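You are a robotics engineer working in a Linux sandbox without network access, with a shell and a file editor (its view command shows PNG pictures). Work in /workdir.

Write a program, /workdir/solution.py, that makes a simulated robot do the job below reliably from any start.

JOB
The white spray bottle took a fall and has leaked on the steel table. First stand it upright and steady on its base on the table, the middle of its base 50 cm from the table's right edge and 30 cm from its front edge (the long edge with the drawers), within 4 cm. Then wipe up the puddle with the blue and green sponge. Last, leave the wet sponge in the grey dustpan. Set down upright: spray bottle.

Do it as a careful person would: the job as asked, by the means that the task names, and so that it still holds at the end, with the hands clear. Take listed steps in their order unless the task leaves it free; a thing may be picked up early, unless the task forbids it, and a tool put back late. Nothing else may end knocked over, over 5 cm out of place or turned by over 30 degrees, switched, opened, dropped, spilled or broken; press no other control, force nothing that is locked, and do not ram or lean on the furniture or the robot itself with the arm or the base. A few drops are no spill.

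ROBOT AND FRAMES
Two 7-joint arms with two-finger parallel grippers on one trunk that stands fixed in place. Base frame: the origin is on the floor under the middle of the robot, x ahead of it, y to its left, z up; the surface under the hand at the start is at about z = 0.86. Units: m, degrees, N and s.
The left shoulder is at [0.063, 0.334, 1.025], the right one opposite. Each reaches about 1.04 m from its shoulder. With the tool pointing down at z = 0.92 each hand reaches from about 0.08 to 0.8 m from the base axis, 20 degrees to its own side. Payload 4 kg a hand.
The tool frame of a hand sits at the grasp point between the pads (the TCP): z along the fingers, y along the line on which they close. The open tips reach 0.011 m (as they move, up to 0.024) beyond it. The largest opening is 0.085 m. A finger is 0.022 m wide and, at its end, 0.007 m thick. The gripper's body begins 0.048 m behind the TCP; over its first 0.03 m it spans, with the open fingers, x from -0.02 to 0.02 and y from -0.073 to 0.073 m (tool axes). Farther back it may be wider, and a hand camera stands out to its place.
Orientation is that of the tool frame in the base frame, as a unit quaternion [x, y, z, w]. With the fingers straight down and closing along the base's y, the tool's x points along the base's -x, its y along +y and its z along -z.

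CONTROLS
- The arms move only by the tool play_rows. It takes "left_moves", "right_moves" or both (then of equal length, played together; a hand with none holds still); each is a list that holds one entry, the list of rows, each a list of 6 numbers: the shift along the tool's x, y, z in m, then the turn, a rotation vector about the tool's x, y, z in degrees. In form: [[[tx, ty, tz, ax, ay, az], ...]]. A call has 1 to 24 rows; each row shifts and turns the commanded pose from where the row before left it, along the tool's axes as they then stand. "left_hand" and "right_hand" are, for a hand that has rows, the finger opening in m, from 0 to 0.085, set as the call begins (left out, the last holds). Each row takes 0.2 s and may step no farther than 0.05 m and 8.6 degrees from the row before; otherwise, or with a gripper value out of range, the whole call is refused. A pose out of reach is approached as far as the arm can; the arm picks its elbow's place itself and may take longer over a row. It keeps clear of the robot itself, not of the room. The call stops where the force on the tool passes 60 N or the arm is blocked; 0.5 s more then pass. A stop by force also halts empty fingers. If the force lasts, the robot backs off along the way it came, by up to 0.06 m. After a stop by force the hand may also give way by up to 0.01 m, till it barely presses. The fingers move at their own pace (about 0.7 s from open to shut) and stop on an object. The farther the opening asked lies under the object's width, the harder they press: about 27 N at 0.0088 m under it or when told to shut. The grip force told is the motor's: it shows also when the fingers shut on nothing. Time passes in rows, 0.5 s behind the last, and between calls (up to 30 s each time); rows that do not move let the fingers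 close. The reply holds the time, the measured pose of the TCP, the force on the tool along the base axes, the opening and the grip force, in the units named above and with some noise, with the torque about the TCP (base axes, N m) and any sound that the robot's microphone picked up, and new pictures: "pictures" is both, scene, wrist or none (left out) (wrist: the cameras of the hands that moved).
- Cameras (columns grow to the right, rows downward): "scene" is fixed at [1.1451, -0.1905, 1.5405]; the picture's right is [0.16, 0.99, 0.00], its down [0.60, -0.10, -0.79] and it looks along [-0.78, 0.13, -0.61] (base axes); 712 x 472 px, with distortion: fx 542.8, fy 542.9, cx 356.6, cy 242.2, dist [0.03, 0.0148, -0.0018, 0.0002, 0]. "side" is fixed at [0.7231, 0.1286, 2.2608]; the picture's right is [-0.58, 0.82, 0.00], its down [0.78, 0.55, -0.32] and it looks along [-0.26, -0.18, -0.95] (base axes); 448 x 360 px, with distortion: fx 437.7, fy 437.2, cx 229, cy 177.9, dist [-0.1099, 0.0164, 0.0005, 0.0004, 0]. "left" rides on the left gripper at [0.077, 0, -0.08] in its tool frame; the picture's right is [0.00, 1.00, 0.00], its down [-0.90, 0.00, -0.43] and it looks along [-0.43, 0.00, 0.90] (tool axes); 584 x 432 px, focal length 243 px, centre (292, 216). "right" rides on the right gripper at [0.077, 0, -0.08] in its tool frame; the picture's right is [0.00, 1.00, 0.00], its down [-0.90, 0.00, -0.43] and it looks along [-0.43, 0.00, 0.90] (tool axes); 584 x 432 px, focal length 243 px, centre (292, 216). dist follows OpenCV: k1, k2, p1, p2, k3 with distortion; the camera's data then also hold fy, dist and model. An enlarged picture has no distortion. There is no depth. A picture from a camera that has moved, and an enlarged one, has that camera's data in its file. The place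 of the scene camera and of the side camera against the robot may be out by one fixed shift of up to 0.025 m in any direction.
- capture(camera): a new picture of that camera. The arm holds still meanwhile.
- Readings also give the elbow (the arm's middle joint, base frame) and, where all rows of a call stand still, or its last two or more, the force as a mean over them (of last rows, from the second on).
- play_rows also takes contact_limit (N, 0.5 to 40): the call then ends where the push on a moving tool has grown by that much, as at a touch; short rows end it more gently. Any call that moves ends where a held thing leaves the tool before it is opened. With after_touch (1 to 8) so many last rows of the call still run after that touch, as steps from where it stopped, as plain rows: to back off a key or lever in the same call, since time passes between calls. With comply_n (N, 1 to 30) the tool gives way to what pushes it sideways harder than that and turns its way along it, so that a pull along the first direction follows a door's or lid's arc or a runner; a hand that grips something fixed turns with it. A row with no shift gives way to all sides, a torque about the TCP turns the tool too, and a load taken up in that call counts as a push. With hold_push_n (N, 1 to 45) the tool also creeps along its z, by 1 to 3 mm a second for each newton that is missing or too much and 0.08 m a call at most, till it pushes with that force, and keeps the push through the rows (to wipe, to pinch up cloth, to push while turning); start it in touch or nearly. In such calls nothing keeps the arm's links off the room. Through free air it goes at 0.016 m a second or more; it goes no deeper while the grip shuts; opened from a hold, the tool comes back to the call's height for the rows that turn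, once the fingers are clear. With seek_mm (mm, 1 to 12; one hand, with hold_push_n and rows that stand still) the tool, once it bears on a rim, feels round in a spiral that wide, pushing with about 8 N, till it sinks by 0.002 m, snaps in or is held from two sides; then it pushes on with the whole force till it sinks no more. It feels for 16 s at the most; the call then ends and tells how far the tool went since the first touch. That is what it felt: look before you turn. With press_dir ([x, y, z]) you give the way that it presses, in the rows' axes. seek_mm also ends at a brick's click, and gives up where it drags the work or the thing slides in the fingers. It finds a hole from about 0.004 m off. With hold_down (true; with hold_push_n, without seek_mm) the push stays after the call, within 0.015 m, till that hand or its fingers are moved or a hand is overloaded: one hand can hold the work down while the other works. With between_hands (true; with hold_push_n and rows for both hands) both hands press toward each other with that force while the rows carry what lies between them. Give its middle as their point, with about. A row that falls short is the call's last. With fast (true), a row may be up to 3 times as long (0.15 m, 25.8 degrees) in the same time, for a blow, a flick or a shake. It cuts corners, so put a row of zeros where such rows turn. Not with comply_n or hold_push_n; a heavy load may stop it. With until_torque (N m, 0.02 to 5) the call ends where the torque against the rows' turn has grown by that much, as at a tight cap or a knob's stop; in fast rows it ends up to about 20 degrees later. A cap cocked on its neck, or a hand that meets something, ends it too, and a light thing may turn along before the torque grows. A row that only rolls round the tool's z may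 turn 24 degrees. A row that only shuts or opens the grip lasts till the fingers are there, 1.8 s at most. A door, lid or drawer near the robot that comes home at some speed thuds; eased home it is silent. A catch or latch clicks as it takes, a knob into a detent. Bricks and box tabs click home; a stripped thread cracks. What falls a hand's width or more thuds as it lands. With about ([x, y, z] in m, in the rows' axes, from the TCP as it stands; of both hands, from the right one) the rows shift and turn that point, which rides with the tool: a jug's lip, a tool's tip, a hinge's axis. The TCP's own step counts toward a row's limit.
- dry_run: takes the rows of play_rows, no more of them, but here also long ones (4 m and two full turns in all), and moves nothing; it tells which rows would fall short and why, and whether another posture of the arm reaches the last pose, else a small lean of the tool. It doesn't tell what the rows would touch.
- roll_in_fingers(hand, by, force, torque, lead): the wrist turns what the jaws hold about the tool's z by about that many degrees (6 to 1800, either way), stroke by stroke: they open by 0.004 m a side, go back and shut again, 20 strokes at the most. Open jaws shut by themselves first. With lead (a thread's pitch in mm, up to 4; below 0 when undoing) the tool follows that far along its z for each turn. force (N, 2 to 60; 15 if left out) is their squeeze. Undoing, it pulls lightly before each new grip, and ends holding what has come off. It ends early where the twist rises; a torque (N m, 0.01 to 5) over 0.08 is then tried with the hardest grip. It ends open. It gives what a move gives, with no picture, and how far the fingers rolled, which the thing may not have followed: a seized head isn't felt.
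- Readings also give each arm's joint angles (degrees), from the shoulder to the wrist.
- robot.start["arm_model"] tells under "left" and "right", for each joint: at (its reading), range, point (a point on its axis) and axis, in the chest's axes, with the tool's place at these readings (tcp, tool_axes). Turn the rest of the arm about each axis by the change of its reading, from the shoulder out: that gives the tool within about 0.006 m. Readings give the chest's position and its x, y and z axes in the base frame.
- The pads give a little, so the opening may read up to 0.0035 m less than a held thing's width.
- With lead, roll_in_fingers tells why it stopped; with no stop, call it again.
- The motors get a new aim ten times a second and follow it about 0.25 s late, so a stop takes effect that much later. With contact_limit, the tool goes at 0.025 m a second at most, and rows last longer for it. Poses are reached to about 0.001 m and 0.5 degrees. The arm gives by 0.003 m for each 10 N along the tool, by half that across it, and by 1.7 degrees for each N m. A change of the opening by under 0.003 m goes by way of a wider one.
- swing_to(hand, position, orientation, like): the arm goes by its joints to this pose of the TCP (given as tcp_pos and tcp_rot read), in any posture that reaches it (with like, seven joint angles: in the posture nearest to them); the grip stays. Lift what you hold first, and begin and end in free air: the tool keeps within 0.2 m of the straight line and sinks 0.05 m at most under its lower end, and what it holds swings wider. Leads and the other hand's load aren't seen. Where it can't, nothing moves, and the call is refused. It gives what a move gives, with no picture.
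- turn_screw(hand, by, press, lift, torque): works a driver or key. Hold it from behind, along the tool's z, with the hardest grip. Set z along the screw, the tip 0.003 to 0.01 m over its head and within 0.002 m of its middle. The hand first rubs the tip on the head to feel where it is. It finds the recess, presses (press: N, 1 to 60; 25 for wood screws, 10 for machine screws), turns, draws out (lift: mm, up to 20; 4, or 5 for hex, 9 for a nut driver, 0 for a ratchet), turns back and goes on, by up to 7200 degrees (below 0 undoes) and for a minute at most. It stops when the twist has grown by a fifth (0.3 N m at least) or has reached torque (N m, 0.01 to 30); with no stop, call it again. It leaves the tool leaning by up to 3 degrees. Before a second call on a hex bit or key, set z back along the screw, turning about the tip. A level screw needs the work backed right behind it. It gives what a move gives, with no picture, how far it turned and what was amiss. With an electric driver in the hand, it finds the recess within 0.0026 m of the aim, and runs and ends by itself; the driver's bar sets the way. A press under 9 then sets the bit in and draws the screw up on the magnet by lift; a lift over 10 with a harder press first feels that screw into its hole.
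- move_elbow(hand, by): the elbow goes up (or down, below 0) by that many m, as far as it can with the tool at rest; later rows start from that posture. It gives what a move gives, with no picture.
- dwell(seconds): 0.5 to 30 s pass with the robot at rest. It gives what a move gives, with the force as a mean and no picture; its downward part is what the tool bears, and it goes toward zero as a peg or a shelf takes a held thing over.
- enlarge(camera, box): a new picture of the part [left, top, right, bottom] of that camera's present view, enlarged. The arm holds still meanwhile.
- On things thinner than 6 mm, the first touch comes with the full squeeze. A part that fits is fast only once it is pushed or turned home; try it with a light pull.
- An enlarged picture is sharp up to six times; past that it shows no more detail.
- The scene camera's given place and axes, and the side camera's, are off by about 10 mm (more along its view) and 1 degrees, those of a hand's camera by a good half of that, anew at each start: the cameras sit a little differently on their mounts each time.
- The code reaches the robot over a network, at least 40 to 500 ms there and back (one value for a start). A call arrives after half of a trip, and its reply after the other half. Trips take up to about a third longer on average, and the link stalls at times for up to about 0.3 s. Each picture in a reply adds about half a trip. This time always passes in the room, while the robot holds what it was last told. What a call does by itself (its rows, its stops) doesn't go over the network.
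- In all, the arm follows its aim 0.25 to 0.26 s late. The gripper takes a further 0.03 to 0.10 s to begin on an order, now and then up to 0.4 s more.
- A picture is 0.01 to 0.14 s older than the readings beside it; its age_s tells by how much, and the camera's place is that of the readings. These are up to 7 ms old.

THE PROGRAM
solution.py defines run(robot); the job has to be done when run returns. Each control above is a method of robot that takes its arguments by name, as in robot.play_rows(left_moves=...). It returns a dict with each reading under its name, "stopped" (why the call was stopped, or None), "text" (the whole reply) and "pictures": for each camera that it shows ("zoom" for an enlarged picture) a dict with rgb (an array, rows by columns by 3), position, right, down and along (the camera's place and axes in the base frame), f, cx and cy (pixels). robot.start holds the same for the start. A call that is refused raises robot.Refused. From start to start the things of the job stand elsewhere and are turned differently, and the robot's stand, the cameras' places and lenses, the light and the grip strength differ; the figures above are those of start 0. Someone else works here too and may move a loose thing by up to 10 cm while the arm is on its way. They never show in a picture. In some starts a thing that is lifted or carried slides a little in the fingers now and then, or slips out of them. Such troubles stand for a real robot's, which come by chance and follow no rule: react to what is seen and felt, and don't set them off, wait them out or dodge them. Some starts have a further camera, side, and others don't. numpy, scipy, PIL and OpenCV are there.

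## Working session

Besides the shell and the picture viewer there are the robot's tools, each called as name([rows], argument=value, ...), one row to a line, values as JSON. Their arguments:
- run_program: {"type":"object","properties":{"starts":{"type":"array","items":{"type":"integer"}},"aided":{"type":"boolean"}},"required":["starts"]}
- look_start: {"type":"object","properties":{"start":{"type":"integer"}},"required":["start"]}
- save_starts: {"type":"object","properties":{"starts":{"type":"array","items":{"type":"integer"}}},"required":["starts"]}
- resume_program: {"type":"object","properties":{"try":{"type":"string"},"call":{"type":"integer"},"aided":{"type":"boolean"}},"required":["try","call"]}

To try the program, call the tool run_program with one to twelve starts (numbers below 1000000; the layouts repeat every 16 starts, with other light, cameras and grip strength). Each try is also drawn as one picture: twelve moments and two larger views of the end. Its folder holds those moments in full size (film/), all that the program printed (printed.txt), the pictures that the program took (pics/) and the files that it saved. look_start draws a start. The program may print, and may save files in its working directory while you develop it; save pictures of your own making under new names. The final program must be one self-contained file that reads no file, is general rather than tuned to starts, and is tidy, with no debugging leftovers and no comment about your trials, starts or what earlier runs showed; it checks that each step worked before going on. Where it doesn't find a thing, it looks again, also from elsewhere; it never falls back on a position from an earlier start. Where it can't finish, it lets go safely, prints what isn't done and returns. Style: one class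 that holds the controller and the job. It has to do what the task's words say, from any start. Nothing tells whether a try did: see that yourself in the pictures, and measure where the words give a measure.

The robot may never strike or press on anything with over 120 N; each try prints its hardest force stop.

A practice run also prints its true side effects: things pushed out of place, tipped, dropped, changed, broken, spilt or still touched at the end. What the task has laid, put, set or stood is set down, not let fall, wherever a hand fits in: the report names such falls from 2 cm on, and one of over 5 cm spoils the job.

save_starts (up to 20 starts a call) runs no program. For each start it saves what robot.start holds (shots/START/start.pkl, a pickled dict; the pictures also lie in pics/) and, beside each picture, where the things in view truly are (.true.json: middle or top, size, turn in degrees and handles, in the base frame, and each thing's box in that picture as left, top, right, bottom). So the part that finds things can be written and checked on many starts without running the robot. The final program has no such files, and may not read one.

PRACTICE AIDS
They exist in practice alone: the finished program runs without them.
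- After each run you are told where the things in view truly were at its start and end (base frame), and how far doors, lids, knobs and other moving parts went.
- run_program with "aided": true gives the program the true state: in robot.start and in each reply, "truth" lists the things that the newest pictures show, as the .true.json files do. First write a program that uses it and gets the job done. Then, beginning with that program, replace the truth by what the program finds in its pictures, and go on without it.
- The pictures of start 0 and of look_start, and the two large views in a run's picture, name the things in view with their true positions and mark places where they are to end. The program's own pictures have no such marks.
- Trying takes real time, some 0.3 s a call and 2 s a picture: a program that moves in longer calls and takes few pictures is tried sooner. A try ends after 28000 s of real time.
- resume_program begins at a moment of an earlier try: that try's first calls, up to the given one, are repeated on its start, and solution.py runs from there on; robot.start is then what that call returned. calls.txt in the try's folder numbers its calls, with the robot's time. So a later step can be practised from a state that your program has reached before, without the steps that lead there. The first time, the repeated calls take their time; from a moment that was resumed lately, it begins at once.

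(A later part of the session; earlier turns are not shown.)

```bash
cd /workdir && cat dev/v_core.py dev/v_find.py
```

```text
"""Stand the fallen spray bottle up, wipe up its puddle and leave the sponge in the dustpan.

A hand's pose is (x, y, z, yaw, pitch). At yaw 0 and pitch 0 the fingers point down and the
camera is on the robot's side; pitch swings the fingers toward the camera's side. The fingers
always close along a level line.
"""
import contextlib
import itertools

import cv2
import numpy as np
from scipy import ndimage
from scipy.spatial.transform import Rotation

TABLE_Z = 0.86
OPEN = 0.085
UP = np.array([0.0, 0.0, 1.0])


# ---------------------------------------------------------------- geometry

def heading(yaw):
    """The level unit vector at this many degrees from the base's x."""
    return np.array([np.cos(np.radians(yaw)), np.sin(np.radians(yaw)), 0.0])


def turn_z(yaw):
    c, s, _ = heading(yaw)
    return np.array([[c, -s, 0.0], [s, c, 0.0], [0.0, 0.0, 1.0]])


def tool_axes(yaw, pitch):
    c, s, _ = heading(pitch)
    return turn_z(yaw) @ np.array([[-c, 0.0, -s], [0.0, 1.0, 0.0], [s, 0.0, -c]])


def wrap(angle, low, period=360.0):
    return (angle - low) % period + low


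def block(xs, ys, zs):
    return np.array(list(itertools.product(xs, ys, zs)), float)


def project(view, points):
    """Pixel coordinates (pixel middles at whole numbers) of points in the base frame."""
    local = (np.asarray(points, float) - view["position"]) @ view["axes"]
    depth = np.maximum(local[..., 2], 0.01)
    x, y = local[..., 0] / depth, local[..., 1] / depth
    if view["dist"] is not None:
        k1, k2, p1, p2, k3 = view["dist"]
        r = np.minimum(x * x + y * y, 1.5)
        gain = 1 + r * (k1 + r * (k2 + r * k3))
        x, y = (x * gain + 2 * p1 * x * y + p2 * (r + 2 * x * x),
                y * gain + p1 * (r + 2 * y * y) + 2 * p2 * x * y)
    return np.stack([view["f"][0] * x, view["f"][1] * y], -1) + view["centre"] - 0.5


def on_plane(view, pixel, z):
    """Where the ray through a pixel meets the level plane at height z; None if it doesn't."""
    ray = (np.asarray(pixel, float) + 0.5 - view["centre"]) / view["f"]
    if view["dist"] is not None:
        ray = cv2.undistortPoints(ray.reshape(1, 1, 2), np.eye(3), view["dist"]).ravel()
    ray = view["axes"] @ np.append(ray, 1.0)
    reach = (z - view["position"][2]) / min(ray[2], -1e-6)
    return view["position"] + reach * ray if 0 < reach < 2 else None


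def sample(image, pixels):
    """Bilinear values of an image at pixels (rows x columns x 2); zero outside it."""
    pixels = np.clip(pixels, -9, 9999).astype(np.float32)
    return cv2.remap(image, pixels[..., 0], pixels[..., 1], cv2.INTER_LINEAR)


def level_grid(middle, half, step, z, yaw=0.0):
    """A square of points on a level plane; its rows advance along the given yaw."""
    ticks = np.arange(-half, half + step / 2, step)
    return (np.array([middle[0], middle[1], z]) + ticks[:, None, None] * heading(yaw)
            + ticks[None, :, None] * heading(yaw + 90))


def ramp(values, low, high):
    return np.clip((values - low) / (high - low), 0, 1).astype(np.float32)


def climb(score, start, steps, halvings):
    """Pattern search for the parameters with the highest score."""
    best, steps = np.array(start, float), np.array(steps, float)
    top = score(best)
    for _ in range(halvings):
        for _ in range(12):
            before = top
            for step in np.diag(steps):
                for trial in (best + step, best - step):
                    value = score(trial)
                    if value > top:
                        best, top = trial, value
                        break
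            if top == before:
                break
        steps /= 2
    return best, top


# ---------------------------------------------------------------- pictures

def make_view(picture, shift=0.0):
    """A picture with its camera's data and its colour maps, each from 0 to 1."""
    rgb = picture["rgb"].astype(np.float32)
    high, low = rgb.max(2), rgb.min(2)
    neutral = (low > 70) & (high < 245) & (high - low < 0.25 * high)
    cast = np.median(rgb[neutral] / rgb[neutral][:, 1:2], 0) if neutral.sum() > 500 else 1.0
    red, green, blue = np.moveaxis(cv2.GaussianBlur(rgb / cast, (0, 0), 0.6), 2, 0)
    greenness = (green - np.maximum(red, blue)) / (green + 20)
    dist = picture.get("dist")
    return {
        "position": np.array(picture["position"], float) + shift,
        "axes": np.column_stack([picture["right"], picture["down"], picture["along"]]),
        "f": np.array([picture["f"], picture.get("fy") or picture["f"]]),
        "centre": np.array([picture["cx"], picture["cy"]]),
        "dist": None if dist is None else np.array(dist, float),
        "light": np.log((red + green + blue) / 3 + 10),
        "warmth": (red - blue) / (np.maximum(red, blue) + 20),
        "green": ramp(greenness, 0.06, 0.22),
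        "greenish": ramp(greenness, 0.02, 0.10),
        "blue": ramp((blue - red) / (blue + 20), 0.12, 0.30) * ramp(blue - green, 0, 8),
        "clear": np.ones(high.shape, np.float32),
    }


def hide(view, points):
    """Mark the part of a view that a known convex body covers."""
    if ((points - view["position"]) @ view["axes"][:, 2]).max() > 0.02:
        hull = cv2.convexHull(np.round(project(view, points)).astype(np.int32))
        cv2.fillConvexPoly(view["clear"], hull, 0.0)


def gripper_blocks(gap):
    """Convex bodies, in the tool frame, that enclose the gripper as its camera sees it."""
    inner, tip = gap / 2 - 0.002, 0.013 + 0.16 * (OPEN - gap)
    bodies = [block((-0.03, 0.03), (-0.045, 0.045), (-0.085, -0.055))]
    for side in (-1, 1):
        pad = block((-0.013, 0.013), (side * inner, side * (inner + 0.012)), (tip, tip - 0.04))
        knuckle = block((-0.021, 0.021), (side * inner, side * (inner + 0.035)), (tip - 0.036,))
        root = block((-0.021, 0.021), (side * 0.008, side * 0.075), (-0.075,))
        bodies += [np.vstack([pad, knuckle]), np.vstack([knuckle, root])]
    return bodies


def pad_edges():
    """Pairs of points, lighter side first, across the edges of the open finger pads."""
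    x, inner, outer, tip, heel, e = 0.0101, OPEN / 2, OPEN / 2 + 0.0076, 0.0105, -0.0244, 0.0006
    edges = [((x, inner + 0.0015, tip), (x, outer - 0.0015, tip), (e, 0, e), 8),
             ((x - 0.003, inner, tip + 0.001), (0.003 - x, inner, tip + 0.001), (0, -e, 0), 10),
             ((-x, inner, tip - 0.003), (-x, inner, -0.013), (0, -e, 0), 8),
             ((x, outer, tip - 0.001), (x, outer, tip - 0.007), (0, e, 0), 4),
             ((x, outer, tip - 0.016), (x, outer, heel + 0.003), (0, -e, 0), 6),
             ((x, inner, tip - 0.003), (x, inner, heel + 0.002), (0, e, 0), 10),
             ((x, inner + 0.001, heel), (x, outer - 0.001, heel), (0, 0, e), 4)]
    pairs = np.concatenate([np.linspace(a, b, n)[:, None] + np.outer((1, -1), across)
                            for a, b, across, n in edges])
    return np.concatenate([pairs, pairs * (1, -1, 1)])


def camera_shift(shots):
    """How far a hand's camera sits from its given place (tool axes), told by the open pads.

    shots: (view, tool position, tool axes) for pictures taken with the fingers wide open.
    """
    pairs = pad_edges()

    def contrast(shifts):
        total = 0.0
        for view, position, axes in shots:
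            points = (pairs.reshape(-1, 3) - shifts[:, None]) @ axes.T + position
            light = sample(view["light"], project(view, points))
            total = total + np.clip(light[:, 0::2] - light[:, 1::2], -0.5, 0.5).mean(1)
        return total / len(shots)

    shift = np.zeros(3)
    camera_axes = shots[0][2].T @ shots[0][0]["axes"]
    for half, count in ((0.014, 27), (0.0015, 9), (0.0004, 5)):
        ticks = np.linspace(-half, half, count)
        shifts = shift + block(ticks, ticks, 1.9 * ticks) @ camera_axes.T
        scores = contrast(shifts)
        shift = shifts[scores.argmax()]
    return shift, scores.max()


# ---------------------------------------------------------------- the bottle and the sponge

WHITE, GREEN, BLUE, BORDER, PRINTED, AROUND = range(1, 7)
BOTTLE_HALF_THICK = 0.028
NECK_HEIGHT = 0.189
SPONGE_SIZE = np.array([0.09, 0.06, 0.032])


def oval(half_x, half_y, heights, power=2.0, angles=np.arange(0, 360, 30)):
    c, s = np.cos(np.radians(angles)), np.sin(np.radians(angles))
    x, y = np.sign(c) * abs(c) ** (2 / power), np.sign(s) * abs(s) ** (2 / power)
    return np.concatenate([np.column_stack([half_x * x, half_y * y, np.full(len(x), z)])
                           for z in heights])


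def slab(outline, half_thick):
    return np.array([(x, y, z) for x, z in outline for y in (-half_thick, half_thick)])


def make_model(parts, rests):
    """parts: (colour, corners, facing) of convex solids, or of patches on the first solid.

    rests: for each way of resting, the axes and the origin's place at yaw 0.
    """
    ends = np.cumsum([len(corners) for _, corners, _ in parts])
    return {"points": np.concatenate([corners for _, corners, _ in parts]),
            "parts": [(colour, slice(end - len(corners), end))
                      for (colour, corners, _), end in zip(parts, ends)],
            "middles": np.array([corners.mean(0) for _, corners, _ in parts]),
            "facing": np.array([facing or (0, 0, 0) for _, _, facing in parts], float),
            "rests": {name: (np.array(axes, float).T, np.array(origin) + TABLE_Z * UP)
                      for name, (axes, origin) in rests.items()}}


def bottle_model():
    """The origin is the middle of the base; x points along the nozzle, z up to the head.

    The place of a pose is that of the neck where it is gripped. Lying, its yaw points from the
    neck to the base; standing, it is the yaw of a hand that faces a flat side.
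    """
    parts = [
        (WHITE, np.vstack([oval(0.053, 0.029, (0.004, 0.105), 2.4), oval(0.014, 0.014, (0.178,))]),
         None),
        (WHITE, oval(0.0135, 0.0135, (0.178, 0.207)), None),
        (GREEN, oval(0.016, 0.016, (0.207, 0.226)), None),
        (GREEN, oval(0.0105, 0.0105, (0.227, 0.239)), None),
        (WHITE, slab([(-0.036, 0.24), (0.01, 0.239), (0.044, 0.25), (0.043, 0.27),
                      (-0.026, 0.266)], 0.014), None),
        (GREEN, block((0.045, 0.058), (-0.008, 0.008), (0.251, 0.267)), None),
        (GREEN, slab([(0.032, 0.244), (0.041, 0.246), (0.0465, 0.22), (0.039, 0.22)], 0.005), None),
        (GREEN, slab([(0.039, 0.22), (0.0465, 0.22), (0.044, 0.201), (0.038, 0.201)], 0.005), None)]
    label = [(BORDER, (33, 41), (0.015, 0.086)), (BORDER, (139, 147), (0.015, 0.086)),
             (PRINTED, (41, 90), (0.015, 0.078)), (PRINTED, (90, 139), (0.015, 0.078)),
             (BORDER, (41, 66), (0.078, 0.086)), (BORDER, (114, 139), (0.078, 0.086)),
             (PRINTED, (66, 114), (0.078, 0.086))]
    for side in (1, -1):
        for colour, (first, last), heights in label:
            patch = oval(0.053, 0.029, heights, 2.4, side * np.linspace(first, last, 3))
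            parts.append((colour, patch, tuple(patch.mean(0) / (0.053 ** 2, 0.029 ** 2, np.inf))))
    lying = (NECK_HEIGHT, 0, BOTTLE_HALF_THICK)
    return make_model(parts, {
        "lying": ([(0, 1, 0), (0, 0, -1), (-1, 0, 0)], lying),
        "lying, turned over": ([(0, -1, 0), (0, 0, 1), (-1, 0, 0)], lying),
        "standing": ([(0, 1, 0), (-1, 0, 0), (0, 0, 1)], (0, 0, 0))})


def sponge_model():
    """The origin is the sponge's middle. The yaw of a pose lies along its long side."""
    x, y, z = SPONGE_SIZE / 2

    def layer(low, high):
        return np.vstack([block((-x, x), (0.005 - y, y - 0.005), (low, high)),
                          block((0.005 - x, x - 0.005), (-y, y), (low, high))])

    return make_model([(BLUE, layer(-z, z - 0.008), None), (GREEN, layer(z - 0.008, z), None)], {
        "flat": ([(1, 0, 0), (0, 1, 0), (0, 0, 1)], (0, 0, z)),
        "upside down": ([(1, 0, 0), (0, -1, 0), (0, 0, -1)], (0, 0, z)),
        "on edge": ([(1, 0, 0), (0, 0, 1), (0, -1, 0)], (0, 0, y))})


BOTTLE, SPONGE = bottle_model(), sponge_model()


def place_model(model, rest, pose):
    """The axes and the origin of a model that rests at (x, y, yaw)."""
    axes, origin = model["rests"][rest]
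    turn = turn_z(pose[2])
    return turn @ axes, turn @ origin + (pose[0], pose[1], 0.0)


def paint(model, axes, origin, view):
    """The model's colours as this view would show them, and the window that they fill."""
    pixels = project(view, model["points"] @ axes.T + origin)
    size = view["clear"].shape[::-1]
    low = np.clip(np.floor(pixels.min(0)) - 5, 0, size).astype(int)
    high = np.clip(np.ceil(pixels.max(0)) + 6, 0, size).astype(int)
    canvas = np.zeros((high - low)[::-1], np.uint8)
    if canvas.size:
        corners = np.round((np.clip(pixels, -2000, 2000) - low) * 16).astype(np.int32)
        to_eye = (view["position"] - origin) @ axes - model["middles"]
        is_patch = model["facing"].any(1)
        distance = np.linalg.norm(to_eye, axis=1)
        distance[is_patch] = distance[0] - 1e-6
        shown = ~is_patch | ((to_eye * model["facing"]).sum(1) > 0)
        for index in np.argsort(-distance, kind="stable"):
            if shown[index]:
                colour, span = model["parts"][index]
                cv2.fillConvexPoly(canvas, cv2.convexHull(corners[span]), colour, shift=4)
        canvas[(cv2.dilate(canvas, np.ones((9, 9), np.uint8)) > 0) & (canvas == 0)] = AROUND
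    return canvas, (slice(low[1], high[1]), slice(low[0], high[0]))


def colour_evidence(view):
    """For each colour of a model, how much each pixel speaks for it."""
    green, blue, clear = view["green"], view["blue"], view["clear"]
    dark = 1 - ramp(view["light"], 3.9, 4.4)
    return {WHITE: -np.maximum(green, 0.3 * np.maximum(blue, dark)) * clear,
            GREEN: (2 * green - 1) * clear, BORDER: (2 * view["greenish"] - 1) * clear,
            BLUE: (2 * blue - 1) * clear, AROUND: -green * clear}


def fit_model(model, views, seeds, turn=True, keep=2):
    """The best fits, first to last, among seeds (rest, x, y, yaw) after refining them."""
    steps = np.array([0.006, 0.006, 5.0 if turn else 0.0])
    evidence = [colour_evidence(view) for view in views]
    colours = {colour for colour, _ in model["parts"]} - {PRINTED} | {AROUND}

    def score(rest, pose):
        total = 0.0
        for view, maps in zip(views, evidence):
            canvas, window = paint(model, *place_model(model, rest, pose), view)
            total += sum(maps[colour][window][canvas == colour].sum() for colour in colours)
        return total

    def describe(rest, pose, total):
        """Adds the share of each colour that is where it should be, and how much is in sight."""
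        hits, seen = dict.fromkeys(colours, 0.0), dict.fromkeys(colours, 0.0)
        for view, maps in zip(views, evidence):
            canvas, window = paint(model, *place_model(model, rest, pose), view)
            for colour in colours:
                hits[colour] += maps[colour][window][canvas == colour].sum()
                seen[colour] += view["clear"][window][canvas == colour].sum()
        return {"rest": rest, "place": np.array([pose[0], pose[1], TABLE_Z]), "yaw": pose[2],
                "score": total, "seen": seen,
                "match": {colour: hits[colour] / max(seen[colour], 1.0) for colour in colours}}

    ranked = sorted(seeds, key=lambda seed: -score(seed[0], seed[1:]))
    chosen = []
    for rest, *pose in ranked:
        twins = [other for other in chosen if other[0] == rest
                 and np.hypot(*np.subtract(other[1][:2], pose[:2])) < 0.03]
        if len(twins) < 2 and len(chosen) < 3 * keep:
            chosen.append((rest, pose))
    rough = [(rest, *climb(lambda p: score(rest, p), pose, steps, 2))
             for rest, pose in chosen]
    rough.sort(key=lambda fit: -fit[2])
    fine = [describe(rest, *climb(lambda p: score(rest, p), pose, steps / 4, 3))
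            for rest, pose, _ in rough[:keep]]
    return sorted(fine, key=lambda fit: -fit["score"])


def blob_middles(view, mask, z, least, most):
    """The places, at height z, of a mask's blobs with an area (m^2) within these bounds."""
    _, _, stats, middles = cv2.connectedComponentsWithStats(mask.astype(np.uint8))
    for area, middle in zip(stats[1:, cv2.CC_STAT_AREA], middles[1:]):
        point = on_plane(view, middle, z)
        if point is not None and area >= 12:
            depth = (point - view["position"]) @ view["axes"][:, 2]
            if least < area * (depth / view["f"][0]) ** 2 < most:
                yield point


def looks_like_bottle(fit):
    match, seen = fit["match"], fit["seen"]
    label_shows = seen[BORDER] > 0.1 * seen[GREEN]
    return ((match[BORDER] > -0.6 if label_shows else seen[GREEN] > 2000)
            and match[GREEN] > 0.1 and seen[GREEN] > 100
            and match[WHITE] > -0.1 and match[AROUND] > -0.15)


def find_bottle(views, allowed):
    """The bottle's pose, from its green collar, trigger, nozzle and label; None if not seen."""
    fits = []
    for rest, (axes, origin) in BOTTLE["rests"].items():
        collar, seeds = axes @ (0, 0, 0.22) + origin, []
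        for view in views:
            mask = cv2.morphologyEx((view["green"] * view["clear"] > 0.5).astype(np.uint8),
                                    cv2.MORPH_OPEN, np.ones((3, 3), np.uint8))
            seeds += [(rest, *(point - turn_z(yaw) @ collar)[:2], yaw)
                      for point in blob_middles(view, mask, collar[2], 2.5e-4, 2e-3)
                      if allowed(point) for yaw in range(0, 360, 10)]
        fits += filter(looks_like_bottle, fit_model(BOTTLE, views, seeds))
    return max(fits, key=lambda fit: fit["score"], default=None)


def find_sponge(views, allowed):
    """The sponge's pose; None if it isn't seen."""
    for rest, names, z, span in (("flat", ("green",), 0.032, 180),
                                 ("on edge", ("green", "blue"), 0.04, 360),
                                 ("upside down", ("blue",), 0.025, 180)):
        seeds = []
        for view in views:
            mask = sum(view[name] for name in names) * view["clear"] > 0.5
            mask = cv2.morphologyEx(mask.astype(np.uint8), cv2.MORPH_CLOSE, np.ones((3, 3), np.uint8))
            seeds += [(rest, point[0], point[1], yaw)
                      for point in blob_middles(view, mask, TABLE_Z + z, 1.5e-3, 1.5e-2)
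                      if allowed(point) for yaw in range(0, span, 15)]
        for fit in fit_model(SPONGE, views, seeds):
            seen = fit["seen"]
            if (fit["score"] > 0.55 * (seen[GREEN] + seen[BLUE]) and seen[GREEN] > 40
                    and fit["match"][GREEN] > 0.1):
                return fit
    return None


# ---------------------------------------------------------------- the table, pan and puddle

def line_pairs(start, end, across, count):
    """Pairs of points on both sides of a line; the first of each lies toward `across`."""
    return np.linspace(start, end, count)[:, None] + np.outer((1, -1), across)


def pair_steps(views, name, pairs, pose):
    """A map's differences across pairs of points placed at (x, y, yaw), and which are in sight."""
    points = pairs @ turn_z(pose[2]).T + (pose[0], pose[1], TABLE_Z)
    steps, seen = [], []
    for view in views:
        pixels = project(view, points)
        values = sample(view[name], pixels)
        steps.append(values[:, 0] - values[:, 1])
        seen.append(sample(view["clear"], pixels).min(1) > 0.99)
    return np.array(steps), np.array(seen)


def find_corner(views):
    """The table's front right corner, and the yaw of its right edge; None if not seen."""
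    for view in views:
        bright = np.percentile(view["light"], 80)
        cool = 1 - ramp(view["warmth"], -0.2, -0.06)
        view["steel"] = ramp(view["light"], bright - 1.2, bright - 0.5) * (1 - cool)
    step, length, band, best = 0.005, 100, 5, (0.0, None)
    for yaw in range(-24, 25, 2):
        grid = level_grid((0.45, -0.25), 0.7, step, TABLE_Z, yaw)
        steel, seen = 0.0, 1e-6
        for view in views:
            pixels = project(view, grid)
            steel = steel + sample(view["steel"] * view["clear"], pixels)
            seen = seen + sample(view["clear"], pixels)
        steel, known = steel / seen, seen > 0.5
        sides = []
        for axis in (0, 1):
            inside, outside = (np.roll(ndimage.uniform_filter1d(steel, band, axis), k, axis)
                               for k in (-3, 3))
            usable = np.roll(known, -6, axis) & np.roll(known, 6, axis)
            contrast = (inside - outside) * usable
            sides.append(ndimage.uniform_filter1d(contrast, length, 1 - axis, mode="constant",
                                                  origin=-(length // 2)))
        score = np.sqrt(np.maximum(sides[0], 0) * np.maximum(sides[1], 0))
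        at = np.unravel_index(score.argmax(), score.shape)
        if score[at] > best[0]:
            best = (score[at], (*grid[at][:2], yaw))
    if best[0] < 0.25:
        return None
    corner, offsets, fits = np.array([*best[1][:2], TABLE_Z]), np.arange(-30, 31) / 1000, []
    for yaw in best[1][2] + np.arange(-4, 4.1, 0.25):
        place, total = corner.copy(), 0.0
        for inward, edge in ((heading(yaw), heading(yaw + 90)), (heading(yaw + 90), heading(yaw))):
            strip = (corner + offsets[:, None, None] * inward
                     + np.linspace(0.02, 0.55, 120)[None, :, None] * edge)
            contrast = 0.0
            for view in views:
                pixels = project(view, strip)
                steel, seen = sample(view["steel"], pixels), sample(view["clear"], pixels) > 0.99
                contrast = contrast + ((steel[4:] - steel[:-4]) * seen[4:] * seen[:-4]).sum(1)
            place += offsets[2 + contrast.argmax()] * inward
            total += contrast.max()
        fits.append({"place": place, "yaw": yaw, "score": total})
    return max(fits, key=lambda fit: fit["score"])


PAN_BACK, PAN_LIP, PAN_FRONT, PAN_HALF_WIDTH, PAN_HEIGHT = -0.081, 0.087, 0.13, 0.12, 0.064


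def pan_cues(e):
    """The dustpan's marks, x from the floor's middle to the lip: (pairs, kind, weight)."""
    w, z, rim = PAN_HALF_WIDTH, 0.003, 0.05

    def crosswise(x, height, across):
        return line_pairs((x, 0.012 - w, height), (x, w - 0.012, height), (across, 0, 0), 24)

    def mirrored(start, end, count):
        pairs = line_pairs(start, end, (0, e, 0), count)
        return np.concatenate([pairs, pairs * (1, -1, 1)])

    return [(crosswise(PAN_LIP, z, -e), "lighter", 1.0),
            (crosswise(PAN_FRONT, 0.001, e), "edge", 0.5),
            (mirrored((PAN_LIP + 0.005, w, z), (PAN_FRONT - 0.005, w, z), 6), "lighter", 0.4),
            (crosswise(PAN_BACK - 0.002, rim, e), "edge", 0.3),
            (mirrored((PAN_BACK, w, rim), (PAN_LIP, w, 0.017), 12), "edge", 0.3),
            (crosswise((PAN_LIP + PAN_FRONT) / 2, z, 0.011), "even", 1.0),
            (crosswise(PAN_LIP - 0.03, z, 0.017), "even", 1.0)]


def pan_seeds(view):
    """Poses (x, y, yaw) at which a dark, even strip borders on an even, lighter floor."""
    step, seeds = 0.005, []
    grey = view["clear"] * (abs(view["warmth"]) < 0.18)
    for yaw in range(0, 360, 6):
        grid = level_grid((0.55, -0.15), 0.6, step, TABLE_Z + 0.003, yaw)
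        pixels = project(view, grid)
        light, usable = sample(view["light"], pixels), sample(grey, pixels)
        far, floor, lip, tip, beyond = (np.roll(light, -k, 0) for k in (-10, -2, 2, 6, 11))
        cue = (np.clip(floor - lip, 0, 0.5) + 0.5 * np.minimum(abs(beyond - tip), 0.5)
               - 2 * np.minimum(abs(far - floor), 0.3) - 2 * np.minimum(abs(lip - tip), 0.3))
        cue *= np.roll(usable, 2, 0) * np.roll(usable, -6, 0) * (floor - lip > 0.2)
        cue = ndimage.uniform_filter(cue, (1, 44), mode="constant")
        for _ in range(2):
            row, column = np.unravel_index(cue.argmax(), cue.shape)
            seeds.append((cue[row, column], *(grid[row, column] - PAN_LIP * heading(yaw))[:2], yaw))
            cue[max(row - 8, 0):row + 8, max(column - 30, 0):column + 30] = 0
    return [seed[1:] for seed in sorted(seeds, reverse=True)[:10]]


def find_pan(views, allowed, last=None):
    """The middle of the dustpan's floor and the yaw toward its lip; None if not seen."""
    def marks(cues, pose):
        values = []
        for pairs, kind, weight in cues:
            steps, seen = pair_steps(views, "light", pairs, pose)
            value = {"lighter": np.clip(steps / 0.45, -1, 1),
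                     "edge": np.minimum(abs(steps) / 0.3, 1),
                     "even": -np.minimum(abs(steps) / 0.3, 1)}[kind]
            values.append(weight * (value * seen).sum() / max(seen.sum(), 0.5 * seen.size))
        return np.array(values)

    wide, narrow, fits = pan_cues(0.008), pan_cues(0.004), []
    seeds = [seed for view in views for seed in pan_seeds(view) if allowed(seed)]
    for seed in seeds + ([(*last["place"][:2], last["yaw"])] if last else []):
        fits.append(climb(lambda p: marks(wide, p).sum(), seed, (0.012, 0.012, 3), 2))
    for pose, _ in sorted(fits, key=lambda fit: -fit[1])[:3]:
        pose, total = climb(lambda p: marks(narrow, p).sum(), pose, (0.004, 0.004, 1), 2)
        if total > 1.4 and marks(narrow, pose)[0] > 0.6 and allowed(pose):
            return {"place": np.array([pose[0], pose[1], TABLE_Z]), "yaw": pose[2],
                    "score": total, "marks": marks(narrow, pose)}
    return None


def stain_map(view, grid):
    """How much warmer in colour than the steel around it each point of the table looks."""
    pixels = project(view, grid)
    warmth, seen = sample(view["warmth"], pixels), sample(view["clear"], pixels) > 0.99
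    steel = seen & (sample(view["light"], pixels) > 4.4) & (abs(warmth) < 0.15)
    return (warmth - (np.median(warmth[steel]) if steel.any() else 0.0)) * seen, seen


def find_puddle(views, middle, half, allowed):
    """The wet points of the table: an orange patch that lies flat, so that two views agree."""
    step = 0.002
    grid = level_grid(middle, half, step, TABLE_Z)
    maps = [stain_map(view, grid) for view in views]
    votes, seen = sum(stain > 0.12 for stain, _ in maps), sum(seen for _, seen in maps)
    patches, count = ndimage.label(ndimage.binary_closing(votes > 0, iterations=3))
    best = (0.0, None)
    for index, window in enumerate(ndimage.find_objects(patches), 1):
        patch = patches[window] == index
        agreed = patch & (votes[window] >= np.maximum(2, seen[window] - 1))
        share, area = agreed.sum() / patch.sum(), agreed.sum() * step ** 2
        points = grid[window][ndimage.binary_fill_holes(patch)]
        if share > 0.45 and 8e-4 < area < 0.04 and share > best[0] and allowed(points.mean(0)):
            best = (share, points)
    return best[1]
```

```bash
cd /workdir && cat dev/v_dev.py dev/sum.py dev/lg.sh dev/rs.py; ls runs; ls runs/012*
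```

```text
import pickle, time, traceback, functools
np.set_printoptions(precision=3, suppress=True, linewidth=200)
LOG = open("log.txt", "w")
def say(*a):
    print(*a, file=LOG, flush=True)
def short(v):
    if isinstance(v, dict) and "place" in v:
        m = v.get("match"); v = {"score": 0, **v}
        return f"<{v.get('rest','')} {v['place'][:2]} {v['yaw']:.1f} sc {v['score']:.2f} {({k: round(float(x),2) for k,x in m.items()} if m else v.get('marks',''))}>"
    if isinstance(v, np.ndarray) and v.size > 8:
        return f"pts{len(v)} {v.mean(0)} {np.ptp(v,axis=0)}"
    return str(v)[:150]
class Spy:
    def __init__(s, robot):
        s.r, s.start, s.Refused, s.shots, s.truth, s.job = robot, robot.start, robot.Refused, [], {}, None
    def note(s, r):
        for th in r.get("truth") or []:
            s.truth.setdefault(th["name"], {}).update(th)
    def play_rows(s, **k):
        r = s.r.play_rows(**k); h = "left" if "left_moves" in k else "right"
        p = Rotation.from_quat(r[h+"_tcp_rot"]).as_matrix()
        extra = [l for l in r["text"].split("\n") if not l.startswith(("left","right","chest","clock","stopped"))]
        say(f"    {r['clock']:.1f} {h[0]} n{len(k[h+'_moves'][0])} {np.array(r[h+'_tcp_pos'])} y{np.degrees(np.arctan2(-p[0,1],p[1,1])):.0f} p{np.degrees(np.arctan2(p[2,0],-p[2,2])):.0f} F{r[h+'_wrist_force']} T{r[h+'_wrist_torque']} g{r[h+'_finger_gap']:.3f}/{r[h+'_gripper_force']} j{[int(x) for x in r[h+'_joint angles']]}",
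            ("STOP " + r["stopped"][:130]) if r["stopped"] else "", " | ".join(extra)[:200])
        return r
    def dwell(s, **k):
        r = s.r.dwell(**k); say("    dwell", r["left_wrist_force"], r["left_wrist_torque"], r["right_wrist_force"], r["right_wrist_torque"]); return r
    def capture(s, camera):
        r = s.r.capture(camera=camera); s.note(r)
        p = dict(r["pictures"][camera]); p["rgb"] = cv2.imencode(".png", p["rgb"])[1]
        j = s.job
        s.shots.append(dict(camera=camera, picture=p, readings={k: v for k, v in j.readings.items() if k.startswith(("left","right","clock"))}, shift=dict(j.shift), held=dict(j.held), bottle=j.bottle, truth=r.get("truth"), stack=[f.name for f in traceback.extract_stack()[-6:-1]]))
        t = {th["name"]: th for th in r.get("truth") or []}
        say(f"    shot {len(s.shots)-1} {camera}", *[f"{n}:{t[n].get('top', t[n].get('centre'))} y{t[n].get('yaw')} t{t[n].get('tilt')}" for n in ("spray bottle", "sponge", "dustpan") if n in t])
        return r
def traced(f):
    @functools.wraps(f)
    def g(*a, **k):
        method = a and isinstance(a[0], Job)
        if method: say(">", f.__name__)
        t = time.process_time(); r = f(*a, **k)
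        if not method or r is not None: say("  =", f.__name__, short(r), "" if method else f"{time.process_time()-t:.2f}s")
        return r
    return g
for _n in ("find_bottle", "find_sponge", "find_pan", "find_corner", "find_puddle", "camera_shift"):
    globals()[_n] = traced(globals()[_n])
for _n, _f in list(vars(Job).items()):
    if callable(_f) and _n not in "__init__ frame pose gap play move is_at set_gap touch_down wrist_yaw travel look look_past_bottle on_table holds_bottle rows_through feel_toward sponge_section rise head_grip bears_bottle holds_sponge carry_yaw facing_pose sponge_grip in_pan go_to_see run clear_of bottle_box".split():
        setattr(Job, _n, traced(_f))
def run(robot):
    spy = Spy(robot); job = spy.job = Job(spy)
    try:
        job.run()
        print("goal", job.goal, "bottle", short(job.bottle)[:50])
    finally:
        pickle.dump(spy.shots, open("shots.pkl", "wb"))
import sys,glob,re
for d in sorted(sum((glob.glob(f'/workdir/runs/{a}*') for a in sys.argv[1:]),[])):
    try: T=open(d+'/log.txt').read().split('\n')
    except Exception as e: print(d,e); continue
    ev=[]
    for l in T:
        if l.startswith('>'):
            n=l[2:]
            if n in ('search','search_puddle','face_bottle','grip_lying_bottle','grip_standing_bottle','grip_sponge','wipe','lay_sponge_in_pan','carry_bottle'): ev.append(n.replace('_bottle','').replace('_sponge','S'))
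        elif l.startswith('  = ') and (l.rstrip().endswith('False') or ' None' in l): ev.append('!'+l.split()[1])
        elif 'STOP' in l and 'changed by as much' not in l: ev.append('STOP('+l.split('STOP ')[1][24:60]+')')
    clock=[l.split()[0] for l in T if re.match(r'    \d',l)][-1]
    print(d.split('/')[-1],clock,' '.join(ev),'|',open(d+'/printed.txt').read().split('goal')[0][:80])
# lg.sh run from-pattern nlines
f=$(ls -d /workdir/runs/$1*/log.txt | head -1)
n=$(grep -n -m1 -- "$2" $f | cut -d: -f1)
tail -n +$n $f | head -${3:-40} | sed -e 's/ dustpan:.*//' -e 's/spray bottle/B/' -e 's/ yNone tNone//' -e 's/STOP stopped in row/STOP/' -e 's/ hand): the force on the tool changed by as much.*/ touch/' | cut -c1-${4:-190}
"""load shots of a run"""
import pickle, sys, glob, numpy as np, cv2
sys.path.insert(0,'/workdir/dev')
from scipy.spatial.transform import Rotation
def lib():
    ns={}
    src=''.join(open('/workdir/dev/'+f).read() for f in ('v_core.py','v_find.py','v_job.py'))
    exec(compile(src,'lib','exec'),ns); return ns
L=lib()
def shots(run):
    d=sorted(glob.glob(f'/workdir/runs/{run}*'))[0]
    S=pickle.load(open(d+'/shots.pkl','rb'))
    for s in S: s['picture']['rgb']=cv2.imdecode(s['picture']['rgb'],1)
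    return S
class FakeRobot:
    def __init__(s,shot): s.shot=shot
    def capture(s,camera): return {'pictures':{camera:s.shot['picture']}}
def view(s,past=True):
    J=L['Job'].__new__(L['Job']); J.robot=FakeRobot(s); J.readings=s['readings']; J.shift=s['shift']; J.held=s['held']; J.bottle=s['bottle']
    return (J.look_past_bottle if past else J.look)(s['camera'])
def masked(s,past=True):
    v=view(s,past); im=s['picture']['rgb'].astype(float); im[v['clear']<0.5]=im[v['clear']<0.5]*0.6+np.array([80,0,0]); return im.clip(0,255).astype(np.uint8)
if __name__=='__main__':
    from mont import mont
    S=shots(sys.argv[1]); idx=[int(a) for a in sys.argv[3].split(',')]
    mont([masked(S[i],len(sys.argv)<6) for i in idx],int(sys.argv[2]),'viz/rs.png',float(sys.argv[4]) if len(sys.argv)>4 else 1,[str(i) for i in idx])
002_start0
003_start0
004_start0
007_start0
008_start1
008_start2
008_start3
008_start4
008_start5
008_start6
009_start3
009_start5
009_start6
009_start7
009_start8
009_start9
010_start10
010_start11
010_start12
010_start13
010_start14
010_start15
010_start16
010_start8
011_start10
011_start16
011_start3
011_start8
012_start10
012_start16
012_start3
012_start8
runs/012_start10:
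calls.txt
film
film.png
log.txt
pics
printed.txt
shots.pkl
solution.py

runs/012_start16:
calls.txt
film
film.png
log.txt
pics
printed.txt
shots.pkl
solution.py

runs/012_start3:
calls.txt
film
film.png
log.txt
pics
printed.txt
shots.pkl
solution.py

runs/012_start8:
calls.txt
film
film.png
log.txt
pics
printed.txt
shots.pkl
solution.py
```

```bash
cd /workdir && sh dev/lg.sh 012_start10 "> grip_standing" 70 200; echo ------; sh dev/lg.sh 012_start16 "> carry_bottle" 45 200
```

```text
> grip_standing_bottle
    72.0 l n16 [0.5   0.315 1.194] y75 p12 F[-0.5, 0.4, 0.1] T[0.04, 0.0, 0.01] g0.085/0.1 j[2, 21, 15, 53, -17, 110, 111]  
    76.2 l n16 [0.506 0.184 1.194] y13 p-25 F[0.2, 0.4, 0.4] T[-0.01, 0.03, -0.06] g0.085/0.1 j[30, 6, 3, 77, 15, 76, 138]  
> bottle_has_stayed
    shot 13 left B:[0.543, 0.197, 0.995] y13.0 t0 sponge:[0.448, -0.405, 0.876]
  = bottle_has_stayed True 
> close_on_bottle
    78.9 l n5 [0.522 0.193 1.157] y13 p-25 F[-0.1, 0.9, 0.5] T[0.01, 0.02, 0.01] g0.061/0.0 j[29, 7, 3, 82, 15, 69, 138]  
> bottle_has_stayed
    shot 14 left B:[0.543, 0.197, 0.995] y13.0 t0 sponge:[0.448, -0.405, 0.876]
  = bottle_has_stayed True 
    83.1 l n12 [0.545 0.198 1.108] y13 p-25 F[0.4, -0.2, 0.4] T[-0.01, -0.02, 0.03] g0.061/0.1 j[26, 11, 3, 87, 15, 61, 139]  
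> bottle_has_stayed
    shot 15 left B:[0.543, 0.197, 0.995] y13.0 t0 sponge:[0.448, -0.405, 0.876]
  = bottle_has_stayed True 
    85.8 l n3 [0.545 0.198 1.109] y13 p-25 F[0.3, -0.7, -0.8] T[0.01, 0.01, -0.02] g0.033/21.9 j[26, 11, 3, 87, 15, 61, 139]  
  = close_on_bottle True 
  = grip_standing_bottle True 
> carry_bottle
> hang_bottle
    87.2 l n2 [0.545 0.198 1.113] y13 p-25 F[0.7, 0.1, -7.4] T[-0.03, 0.0, 0.01] g0.033/22.1 j[27, 11, 3, 86, 15, 62, 139]  
    88.6 l n2 [0.545 0.198 1.123] y13 p-25 F[0.6, 0.0, -8.2] T[-0.02, 0.02, 0.01] g0.033/21.4 j[26, 10, 3, 85, 14, 64, 140]  
  = hang_bottle True 
    92.8 l n16 [0.568 0.132 1.124] y13 p-25 F[-0.5, 0.4, -8.5] T[-0.03, 0.0, -0.02] g0.033/21.7 j[31, 17, 2, 75, 17, 68, 133]  
    97.2 l n16 [0.592 0.065 1.123] y14 p-25 F[0.3, 0.4, -7.9] T[0.01, -0.03, 0.01] g0.033/21.8 j[38, 26, 3, 62, 17, 74, 128]  
    101.3 l n15 [ 0.616 -0.001  1.122] y15 p-25 F[-0.7, 0.3, -7.2] T[-0.02, 0.05, 0.02] g0.033/21.7 j[41, 36, 3, 46, 18, 82, 125]  
> set_down
    103.4 l n17 [ 0.614 -0.     1.109] y15 p-26 F[1.0, 0.4, -5.2] T[0.05, -0.08, 0.03] g0.033/22.1 j[41, 35, 3, 50, 18, 79, 124] STOP 6 (left touch
  = set_down True 
> let_go
    105.4 l n3 [ 0.614 -0.001  1.109] y15 p-25 F[0.5, 0.2, 0.0] T[0.02, 0.01, 0.02] g0.076/0.1 j[41, 36, 3, 48, 18, 80, 124]  
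    108.6 l n11 [ 0.575 -0.011  1.198] y15 p-25 F[0.3, -0.1, -0.4] T[0.0, 0.0, 0.03] g0.076/0.0 j[45, 35, 3, 34, 19, 95, 126]  
> face_bottle
    111.1 l n16 [0.573 0.024 1.198] y31 p-15 F[-0.4, 0.2, 0.4] T[-0.02, -0.01, 0.0] g0.085/0.1 j[39, 46, 17, 8, 0, 118, 120]  
    shot 16 left B:[0.615, 0.0, 0.995] y15.0 t0 sponge:[0.448, -0.405, 0.876]
  = find_bottle None 0.14s
  = face_bottle False 
> search
    shot 17 scene B:[0.615, 0.0, 0.995] y15.0 t0 sponge:[0.448, -0.405, 0.876]
  = find_bottle <standing [0.594 0.026] 106.6 sc 162.02 {1: -0.04, 2: 0.76, 4: 0.64, 6: -0.03}> 0.25s
    115.3 l n6 [0.464 0.002 1.196] y10 p-10 F[-0.3, 0.5, 0.8] T[-0.03, 0.05, 0.01] g0.085/0.0 j[50, 26, 13, 45, 1, 101, 132]  
    shot 18 left B:[0.615, 0.0, 0.995] y15.0 t0 sponge:[0.448, -0.405, 0.876]
  = find_bottle None 0.14s
    118.4 l n11 [ 0.463 -0.075  1.195] y31 p-15 F[-0.2, -1.1, -0.4] T[0.03, 0.0, 0.02] g0.085/0.0 j[55, 42, 17, 16, 2, 117, 106]  
    shot 19 left B:[0.615, 0.0, 0.995] y15.0 t0 sponge:[0.448, -0.405, 0.876]
  = find_bottle <standing [0.615 0.   ] 108.1 sc 643.10 {1: -0.01, 2: 0.74, 4: -0.29, 6: -0.03}> 0.12s
  = search <standing [0.615 0.   ] 108.1 sc 643.10 {1: -0.01, 2: 0.74, 4: -0.29, 6: -0.03}> 
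> face_bottle
    121.2 l n14 [ 0.473 -0.046  1.196] y40 p-10 F[0.1, -0.4, -0.6] T[0.05, -0.04, 0.01] g0.085/0.1 j[48, 40, 5, 19, 6, 117, 99]  
    shot 20 left B:[0.615, 0.0, 0.995] y15.0 t0 sponge:[0.448, -0.405, 0.876]
  = find_bottle <standing [ 0.616 -0.001] 105.6 sc 732.98 {1: -0.01, 2: 0.76, 4: -0.29, 6: -0.01}> 0.14s
  = face_bottle True 
> park
    126.2 l n16 [0.357 0.319 1.177] y15 p-0 F[0.0, -0.2, -0.8] T[-0.04, 0.02, 0.01] g0.085/0.2 j[24, -2, 21, 85, 0, 97, 161]  
> wipe_puddle
> take_sponge
    shot 21 right B:[0.615, 0.0, 0.995] y15.0 t0 sponge:[0.448, -0.405, 0.876]
  = find_sponge <flat [ 0.451 -0.408] 33.1 sc 1919.15 {2: 0.94, 3: 0.67, 6: -0.03}> 0.02s
> grip_sponge
    131.0 r n15 [ 0.405 -0.364  1.087] y-81 p0 F[-0.5, -0.2, 0.1] T[-0.02, 0.01, -0.01] g0.076/0.0 j[-55, 11, -59, 92, 9, 82, 94]  
    135.0 r n15 [ 0.451 -0.408  0.99 ] y-147 p-0 F[-0.4, -1.1, 0.5] T[0.0, 0.0, -0.01] g0.076/0.0 j[-41, 20, -40, 97, 14, 67, 30]  
    shot 22 right B:[0.615, 0.0, 0.995] y15.0 t0 sponge:[0.448, -0.405, 0.876]
  = find_sponge <flat [ 0.448 -0.405] 32.5 sc 8417.63 {2: 0.98, 3: 0.77, 6: -0.31}> 0.02s
    137.4 r n3 [ 0.448 -0.406  0.936] y-148 p0 F[-0.2, 0.2, 0.2] T[0.02, -0.03, 0.01] g0.076/0.0 j[-39, 23, -38, 104, 17, 57, 26]  
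    shot 23 right B:[0.615, 0.0, 0.995] y15.0 t0 sponge:[0.448, -0.405, 0.876]
  = find_sponge <flat [ 0.449 -0.405] 33.1 sc 15009.92 {2: 0.99, 3: 0.75, 6: -0.38}> 0.02s
    141.3 r n11 [ 0.449 -0.403  0.89 ] y-147 p0 F[0.3, -1.2, 0.6] T[-0.02, 0.02, 0.0] g0.076/0.1 j[-37, 27, -36, 108, 20, 50, 23]  
    143.8 r n3 [ 0.45  -0.403  0.893] y-147 p0 F[-0.6, 0.0, 6.7] T[0.0, 0.05, -0.02] g0.039/9.4 j[-37, 27, -36, 108, 20, 50, 24]  
    145.6 r n4 [ 0.45  -0.402  0.919] y-147 p0 F[0.0, 0.2, 0.5] T[-0.01, 0.0, -0.01] g0.038/8.2 j[-38, 25, -37, 106, 18, 54, 25]  
> wipe
------
> carry_bottle
> hang_bottle
    69.9 l n2 [0.443 0.14  1.111] y12 p-25 F[0.4, -0.3, -7.3] T[0.01, 0.0, -0.01] g0.033/40.7 j[25, 4, -15, 95, 22, 66, 119]  
    70.9 l n2 [0.443 0.138 1.12 ] y12 p-25 F[0.7, 0.0, -7.9] T[-0.02, 0.0, 0.02] g0.033/40.9 j[26, 4, -15, 94, 22, 68, 120]  
  = hang_bottle True 
    74.9 l n17 [0.477 0.07  1.122] y14 p-25 F[-0.3, -0.1, -8.3] T[-0.02, 0.0, 0.02] g0.033/40.8 j[34, 14, -14, 81, 26, 73, 113]  
    78.9 l n17 [0.511 0.004 1.12 ] y15 p-25 F[0.0, -0.4, -8.3] T[-0.03, 0.01, 0.02] g0.033/41.0 j[39, 24, -14, 67, 29, 79, 110]  
> set_down
    80.7 l n17 [0.51  0.003 1.107] y15 p-25 F[0.7, -0.9, -4.7] T[-0.04, -0.09, 0.0] g0.033/41.3 j[39, 24, -14, 69, 29, 77, 108] STOP 6 (left touch
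  = set_down True 
> let_go
    82.3 l n3 [0.509 0.004 1.107] y15 p-25 F[-0.5, 1.1, -0.6] T[0.03, 0.01, 0.01] g0.076/0.0 j[39, 24, -14, 70, 29, 77, 108]  
    85.6 l n11 [0.49  0.005 1.146] y19 p-22 F[1.7, 0.4, 0.2] T[-0.03, 0.15, 0.07] g0.076/0.2 j[43, 30, -14, 53, 30, 97, 111] STOP 11 (left hand): the arm was blocked (hand on the other arm); the comma
> face_bottle
    89.4 l n16 [0.473 0.113 1.196] y74 p12 F[0.2, -0.3, 0.3] T[-0.01, 0.01, 0.0] g0.085/0.2 j[13, 21, -11, 53, -7, 103, 80]  stops so far: 1
    93.2 l n16 [0.465 0.173 1.08 ] y105 p68 F[-0.4, 0.1, -0.4] T[-0.03, 0.02, -0.01] g0.085/0.1 j[-22, 19, -2, 117, -70, 77, 135]  stops so far: 1
    shot 18 left B:[0.511, 0.004, 0.995] y14.0 t0 sponge:[0.349, -0.273, 0.876]
  = find_bottle <standing [0.514 0.001] 105.6 sc 1687.98 {1: -0.0, 2: 0.8, 4: 0.31, 6: -0.01}> 0.09s
  = face_bottle True 
> park
    96.6 l n13 [0.413 0.246 1.13 ] y60 p34 F[0.1, 0.2, 0.5] T[-0.02, 0.0, -0.03] g0.085/0.0 j[-12, 18, -5, 78, -25, 103, 125]  stops so far: 1
    99.8 l n13 [0.36  0.319 1.18 ] y15 p-0 F[-0.9, -0.5, -0.3] T[0.01, 0.04, -0.01] g0.085/0.0 j[-9, -1, -11, 83, 0, 97, 163]  stops so far: 1
> wipe_puddle
> take_sponge
    shot 19 right B:[0.511, 0.004, 0.995] y14.0 t0 sponge:[0.349, -0.273, 0.876]
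  = find_sponge <flat [ 0.345 -0.272] 170.0 sc 2793.11 {2: 0.93, 3: 0.52, 6: -0.05}> 0.01s
> grip_sponge
    103.8 r n16 [ 0.345 -0.272  0.99 ] y-10 p0 F[0.6, 0.8, 0.5] T[0.01, -0.02, 0.0] g0.076/0.0 j[-7, 2, -19, 115, 0, 62, 157]  stops so far: 1
    shot 20 right B:[0.511, 0.004, 0.995] y14.0 t0 sponge:[0.349, -0.273, 0.876]
  = find_sponge <flat [ 0.347 -0.273] 169.7 sc 8187.55 {2: 0.97, 3: 0.73, 6: -0.09}> 0.02s
    105.4 r n4 [ 0.345 -0.272  0.938] y-11 p-0 F[-0.5, -0.4, -0.2] T[0.01, 0.0, 0.01] g0.076/0.1 j[-6, 6, -19, 122, 3, 51, 154]  stops so far: 1
    shot 21 right B:[0.511, 0.004, 0.995] y14.0 t0 sponge:[0.349, -0.273, 0.876]
  = find_sponge <flat [ 0.347 -0.273] 170.0 sc 14065.11 {2: 0.98, 3: 0.74, 6: -0.16}> 0.02s
    108.6 r n12 [ 0.348 -0.274  0.886] y-10 p0 F[0.1, 0.2, 0.3] T[-0.01, 0.0, -0.02] g0.076/0.1 j[-5, 13, -18, 126, 6, 40, 152]  stops so far: 1
    110.2 r n3 [ 0.349 -0.273  0.889] y-10 p-0 F[-1.0, 0.6, 5.4] T[-0.01, 0.01, -0.04] g0.038/10.5 j[-4, 13, -18, 126, 6, 41, 152]  stops so far: 1
    111.6 r n4 [ 0.348 -0.273  0.917] y-10 p-0 F[0.3, -0.6, 0.7] T[0.02, 0.02, 0.0] g0.038/8.7 j[-6, 9, -19, 123, 4, 46, 154]  stops so far: 1
> wipe
    114.0 r n9 [ 0.319 -0.229  0.927] y-0 p0 F[-0.1, -0.3, 0.5] T[0.02, -0.02, -0.03] g0.038/8.1 j[-1, 7, -24, 124, 3, 49, 154]  stops so far: 1
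> set_down
    116.7 r n11 [ 0.321 -0.23   0.893] y-0 p0 F[0.1, -0.4, 1.3] T[0.02, -0.01, -0.01] g0.038/8.7 j[0, 11, -24, 128, 6, 41, 150] STOP 10 (right touch
  = set_down True 
    120.7 r n17 [ 0.319 -0.077  0.889] y-0 p0 F[-1.4, -2.8, 3.5] T[-0.1, -0.02, -0.05] g0.038/9.4 j[24, 22, -26, 114, 13, 46, 121]  stops so far: 1
    122.1 r n4 [ 0.34  -0.075  0.889] y0 p-0 F[-3.1, 0.4, 4.9] T[0.0, 0.03, -0.01] g0.038/9.2 j[22, 23, -26, 112, 13, 46, 124]  stops so far: 1
    126.1 r n17 [ 0.342 -0.227  0.889] y-0 p-0 F[0.1, 2.7, 5.0] T[0.11, -0.01, 0.01] g0.038/9.4 j[-2, 14, -26, 125, 9, 41, 149]  stops so far: 1
    127.3 r n3 [ 0.36  -0.231  0.889] y-0 p0 F[-3.1, 0.8, 6.4] T[0.02, 0.08, 0.0] g0.038/9.8 j[-3, 16, -26, 122, 10, 42, 149]  stops so far: 1
```

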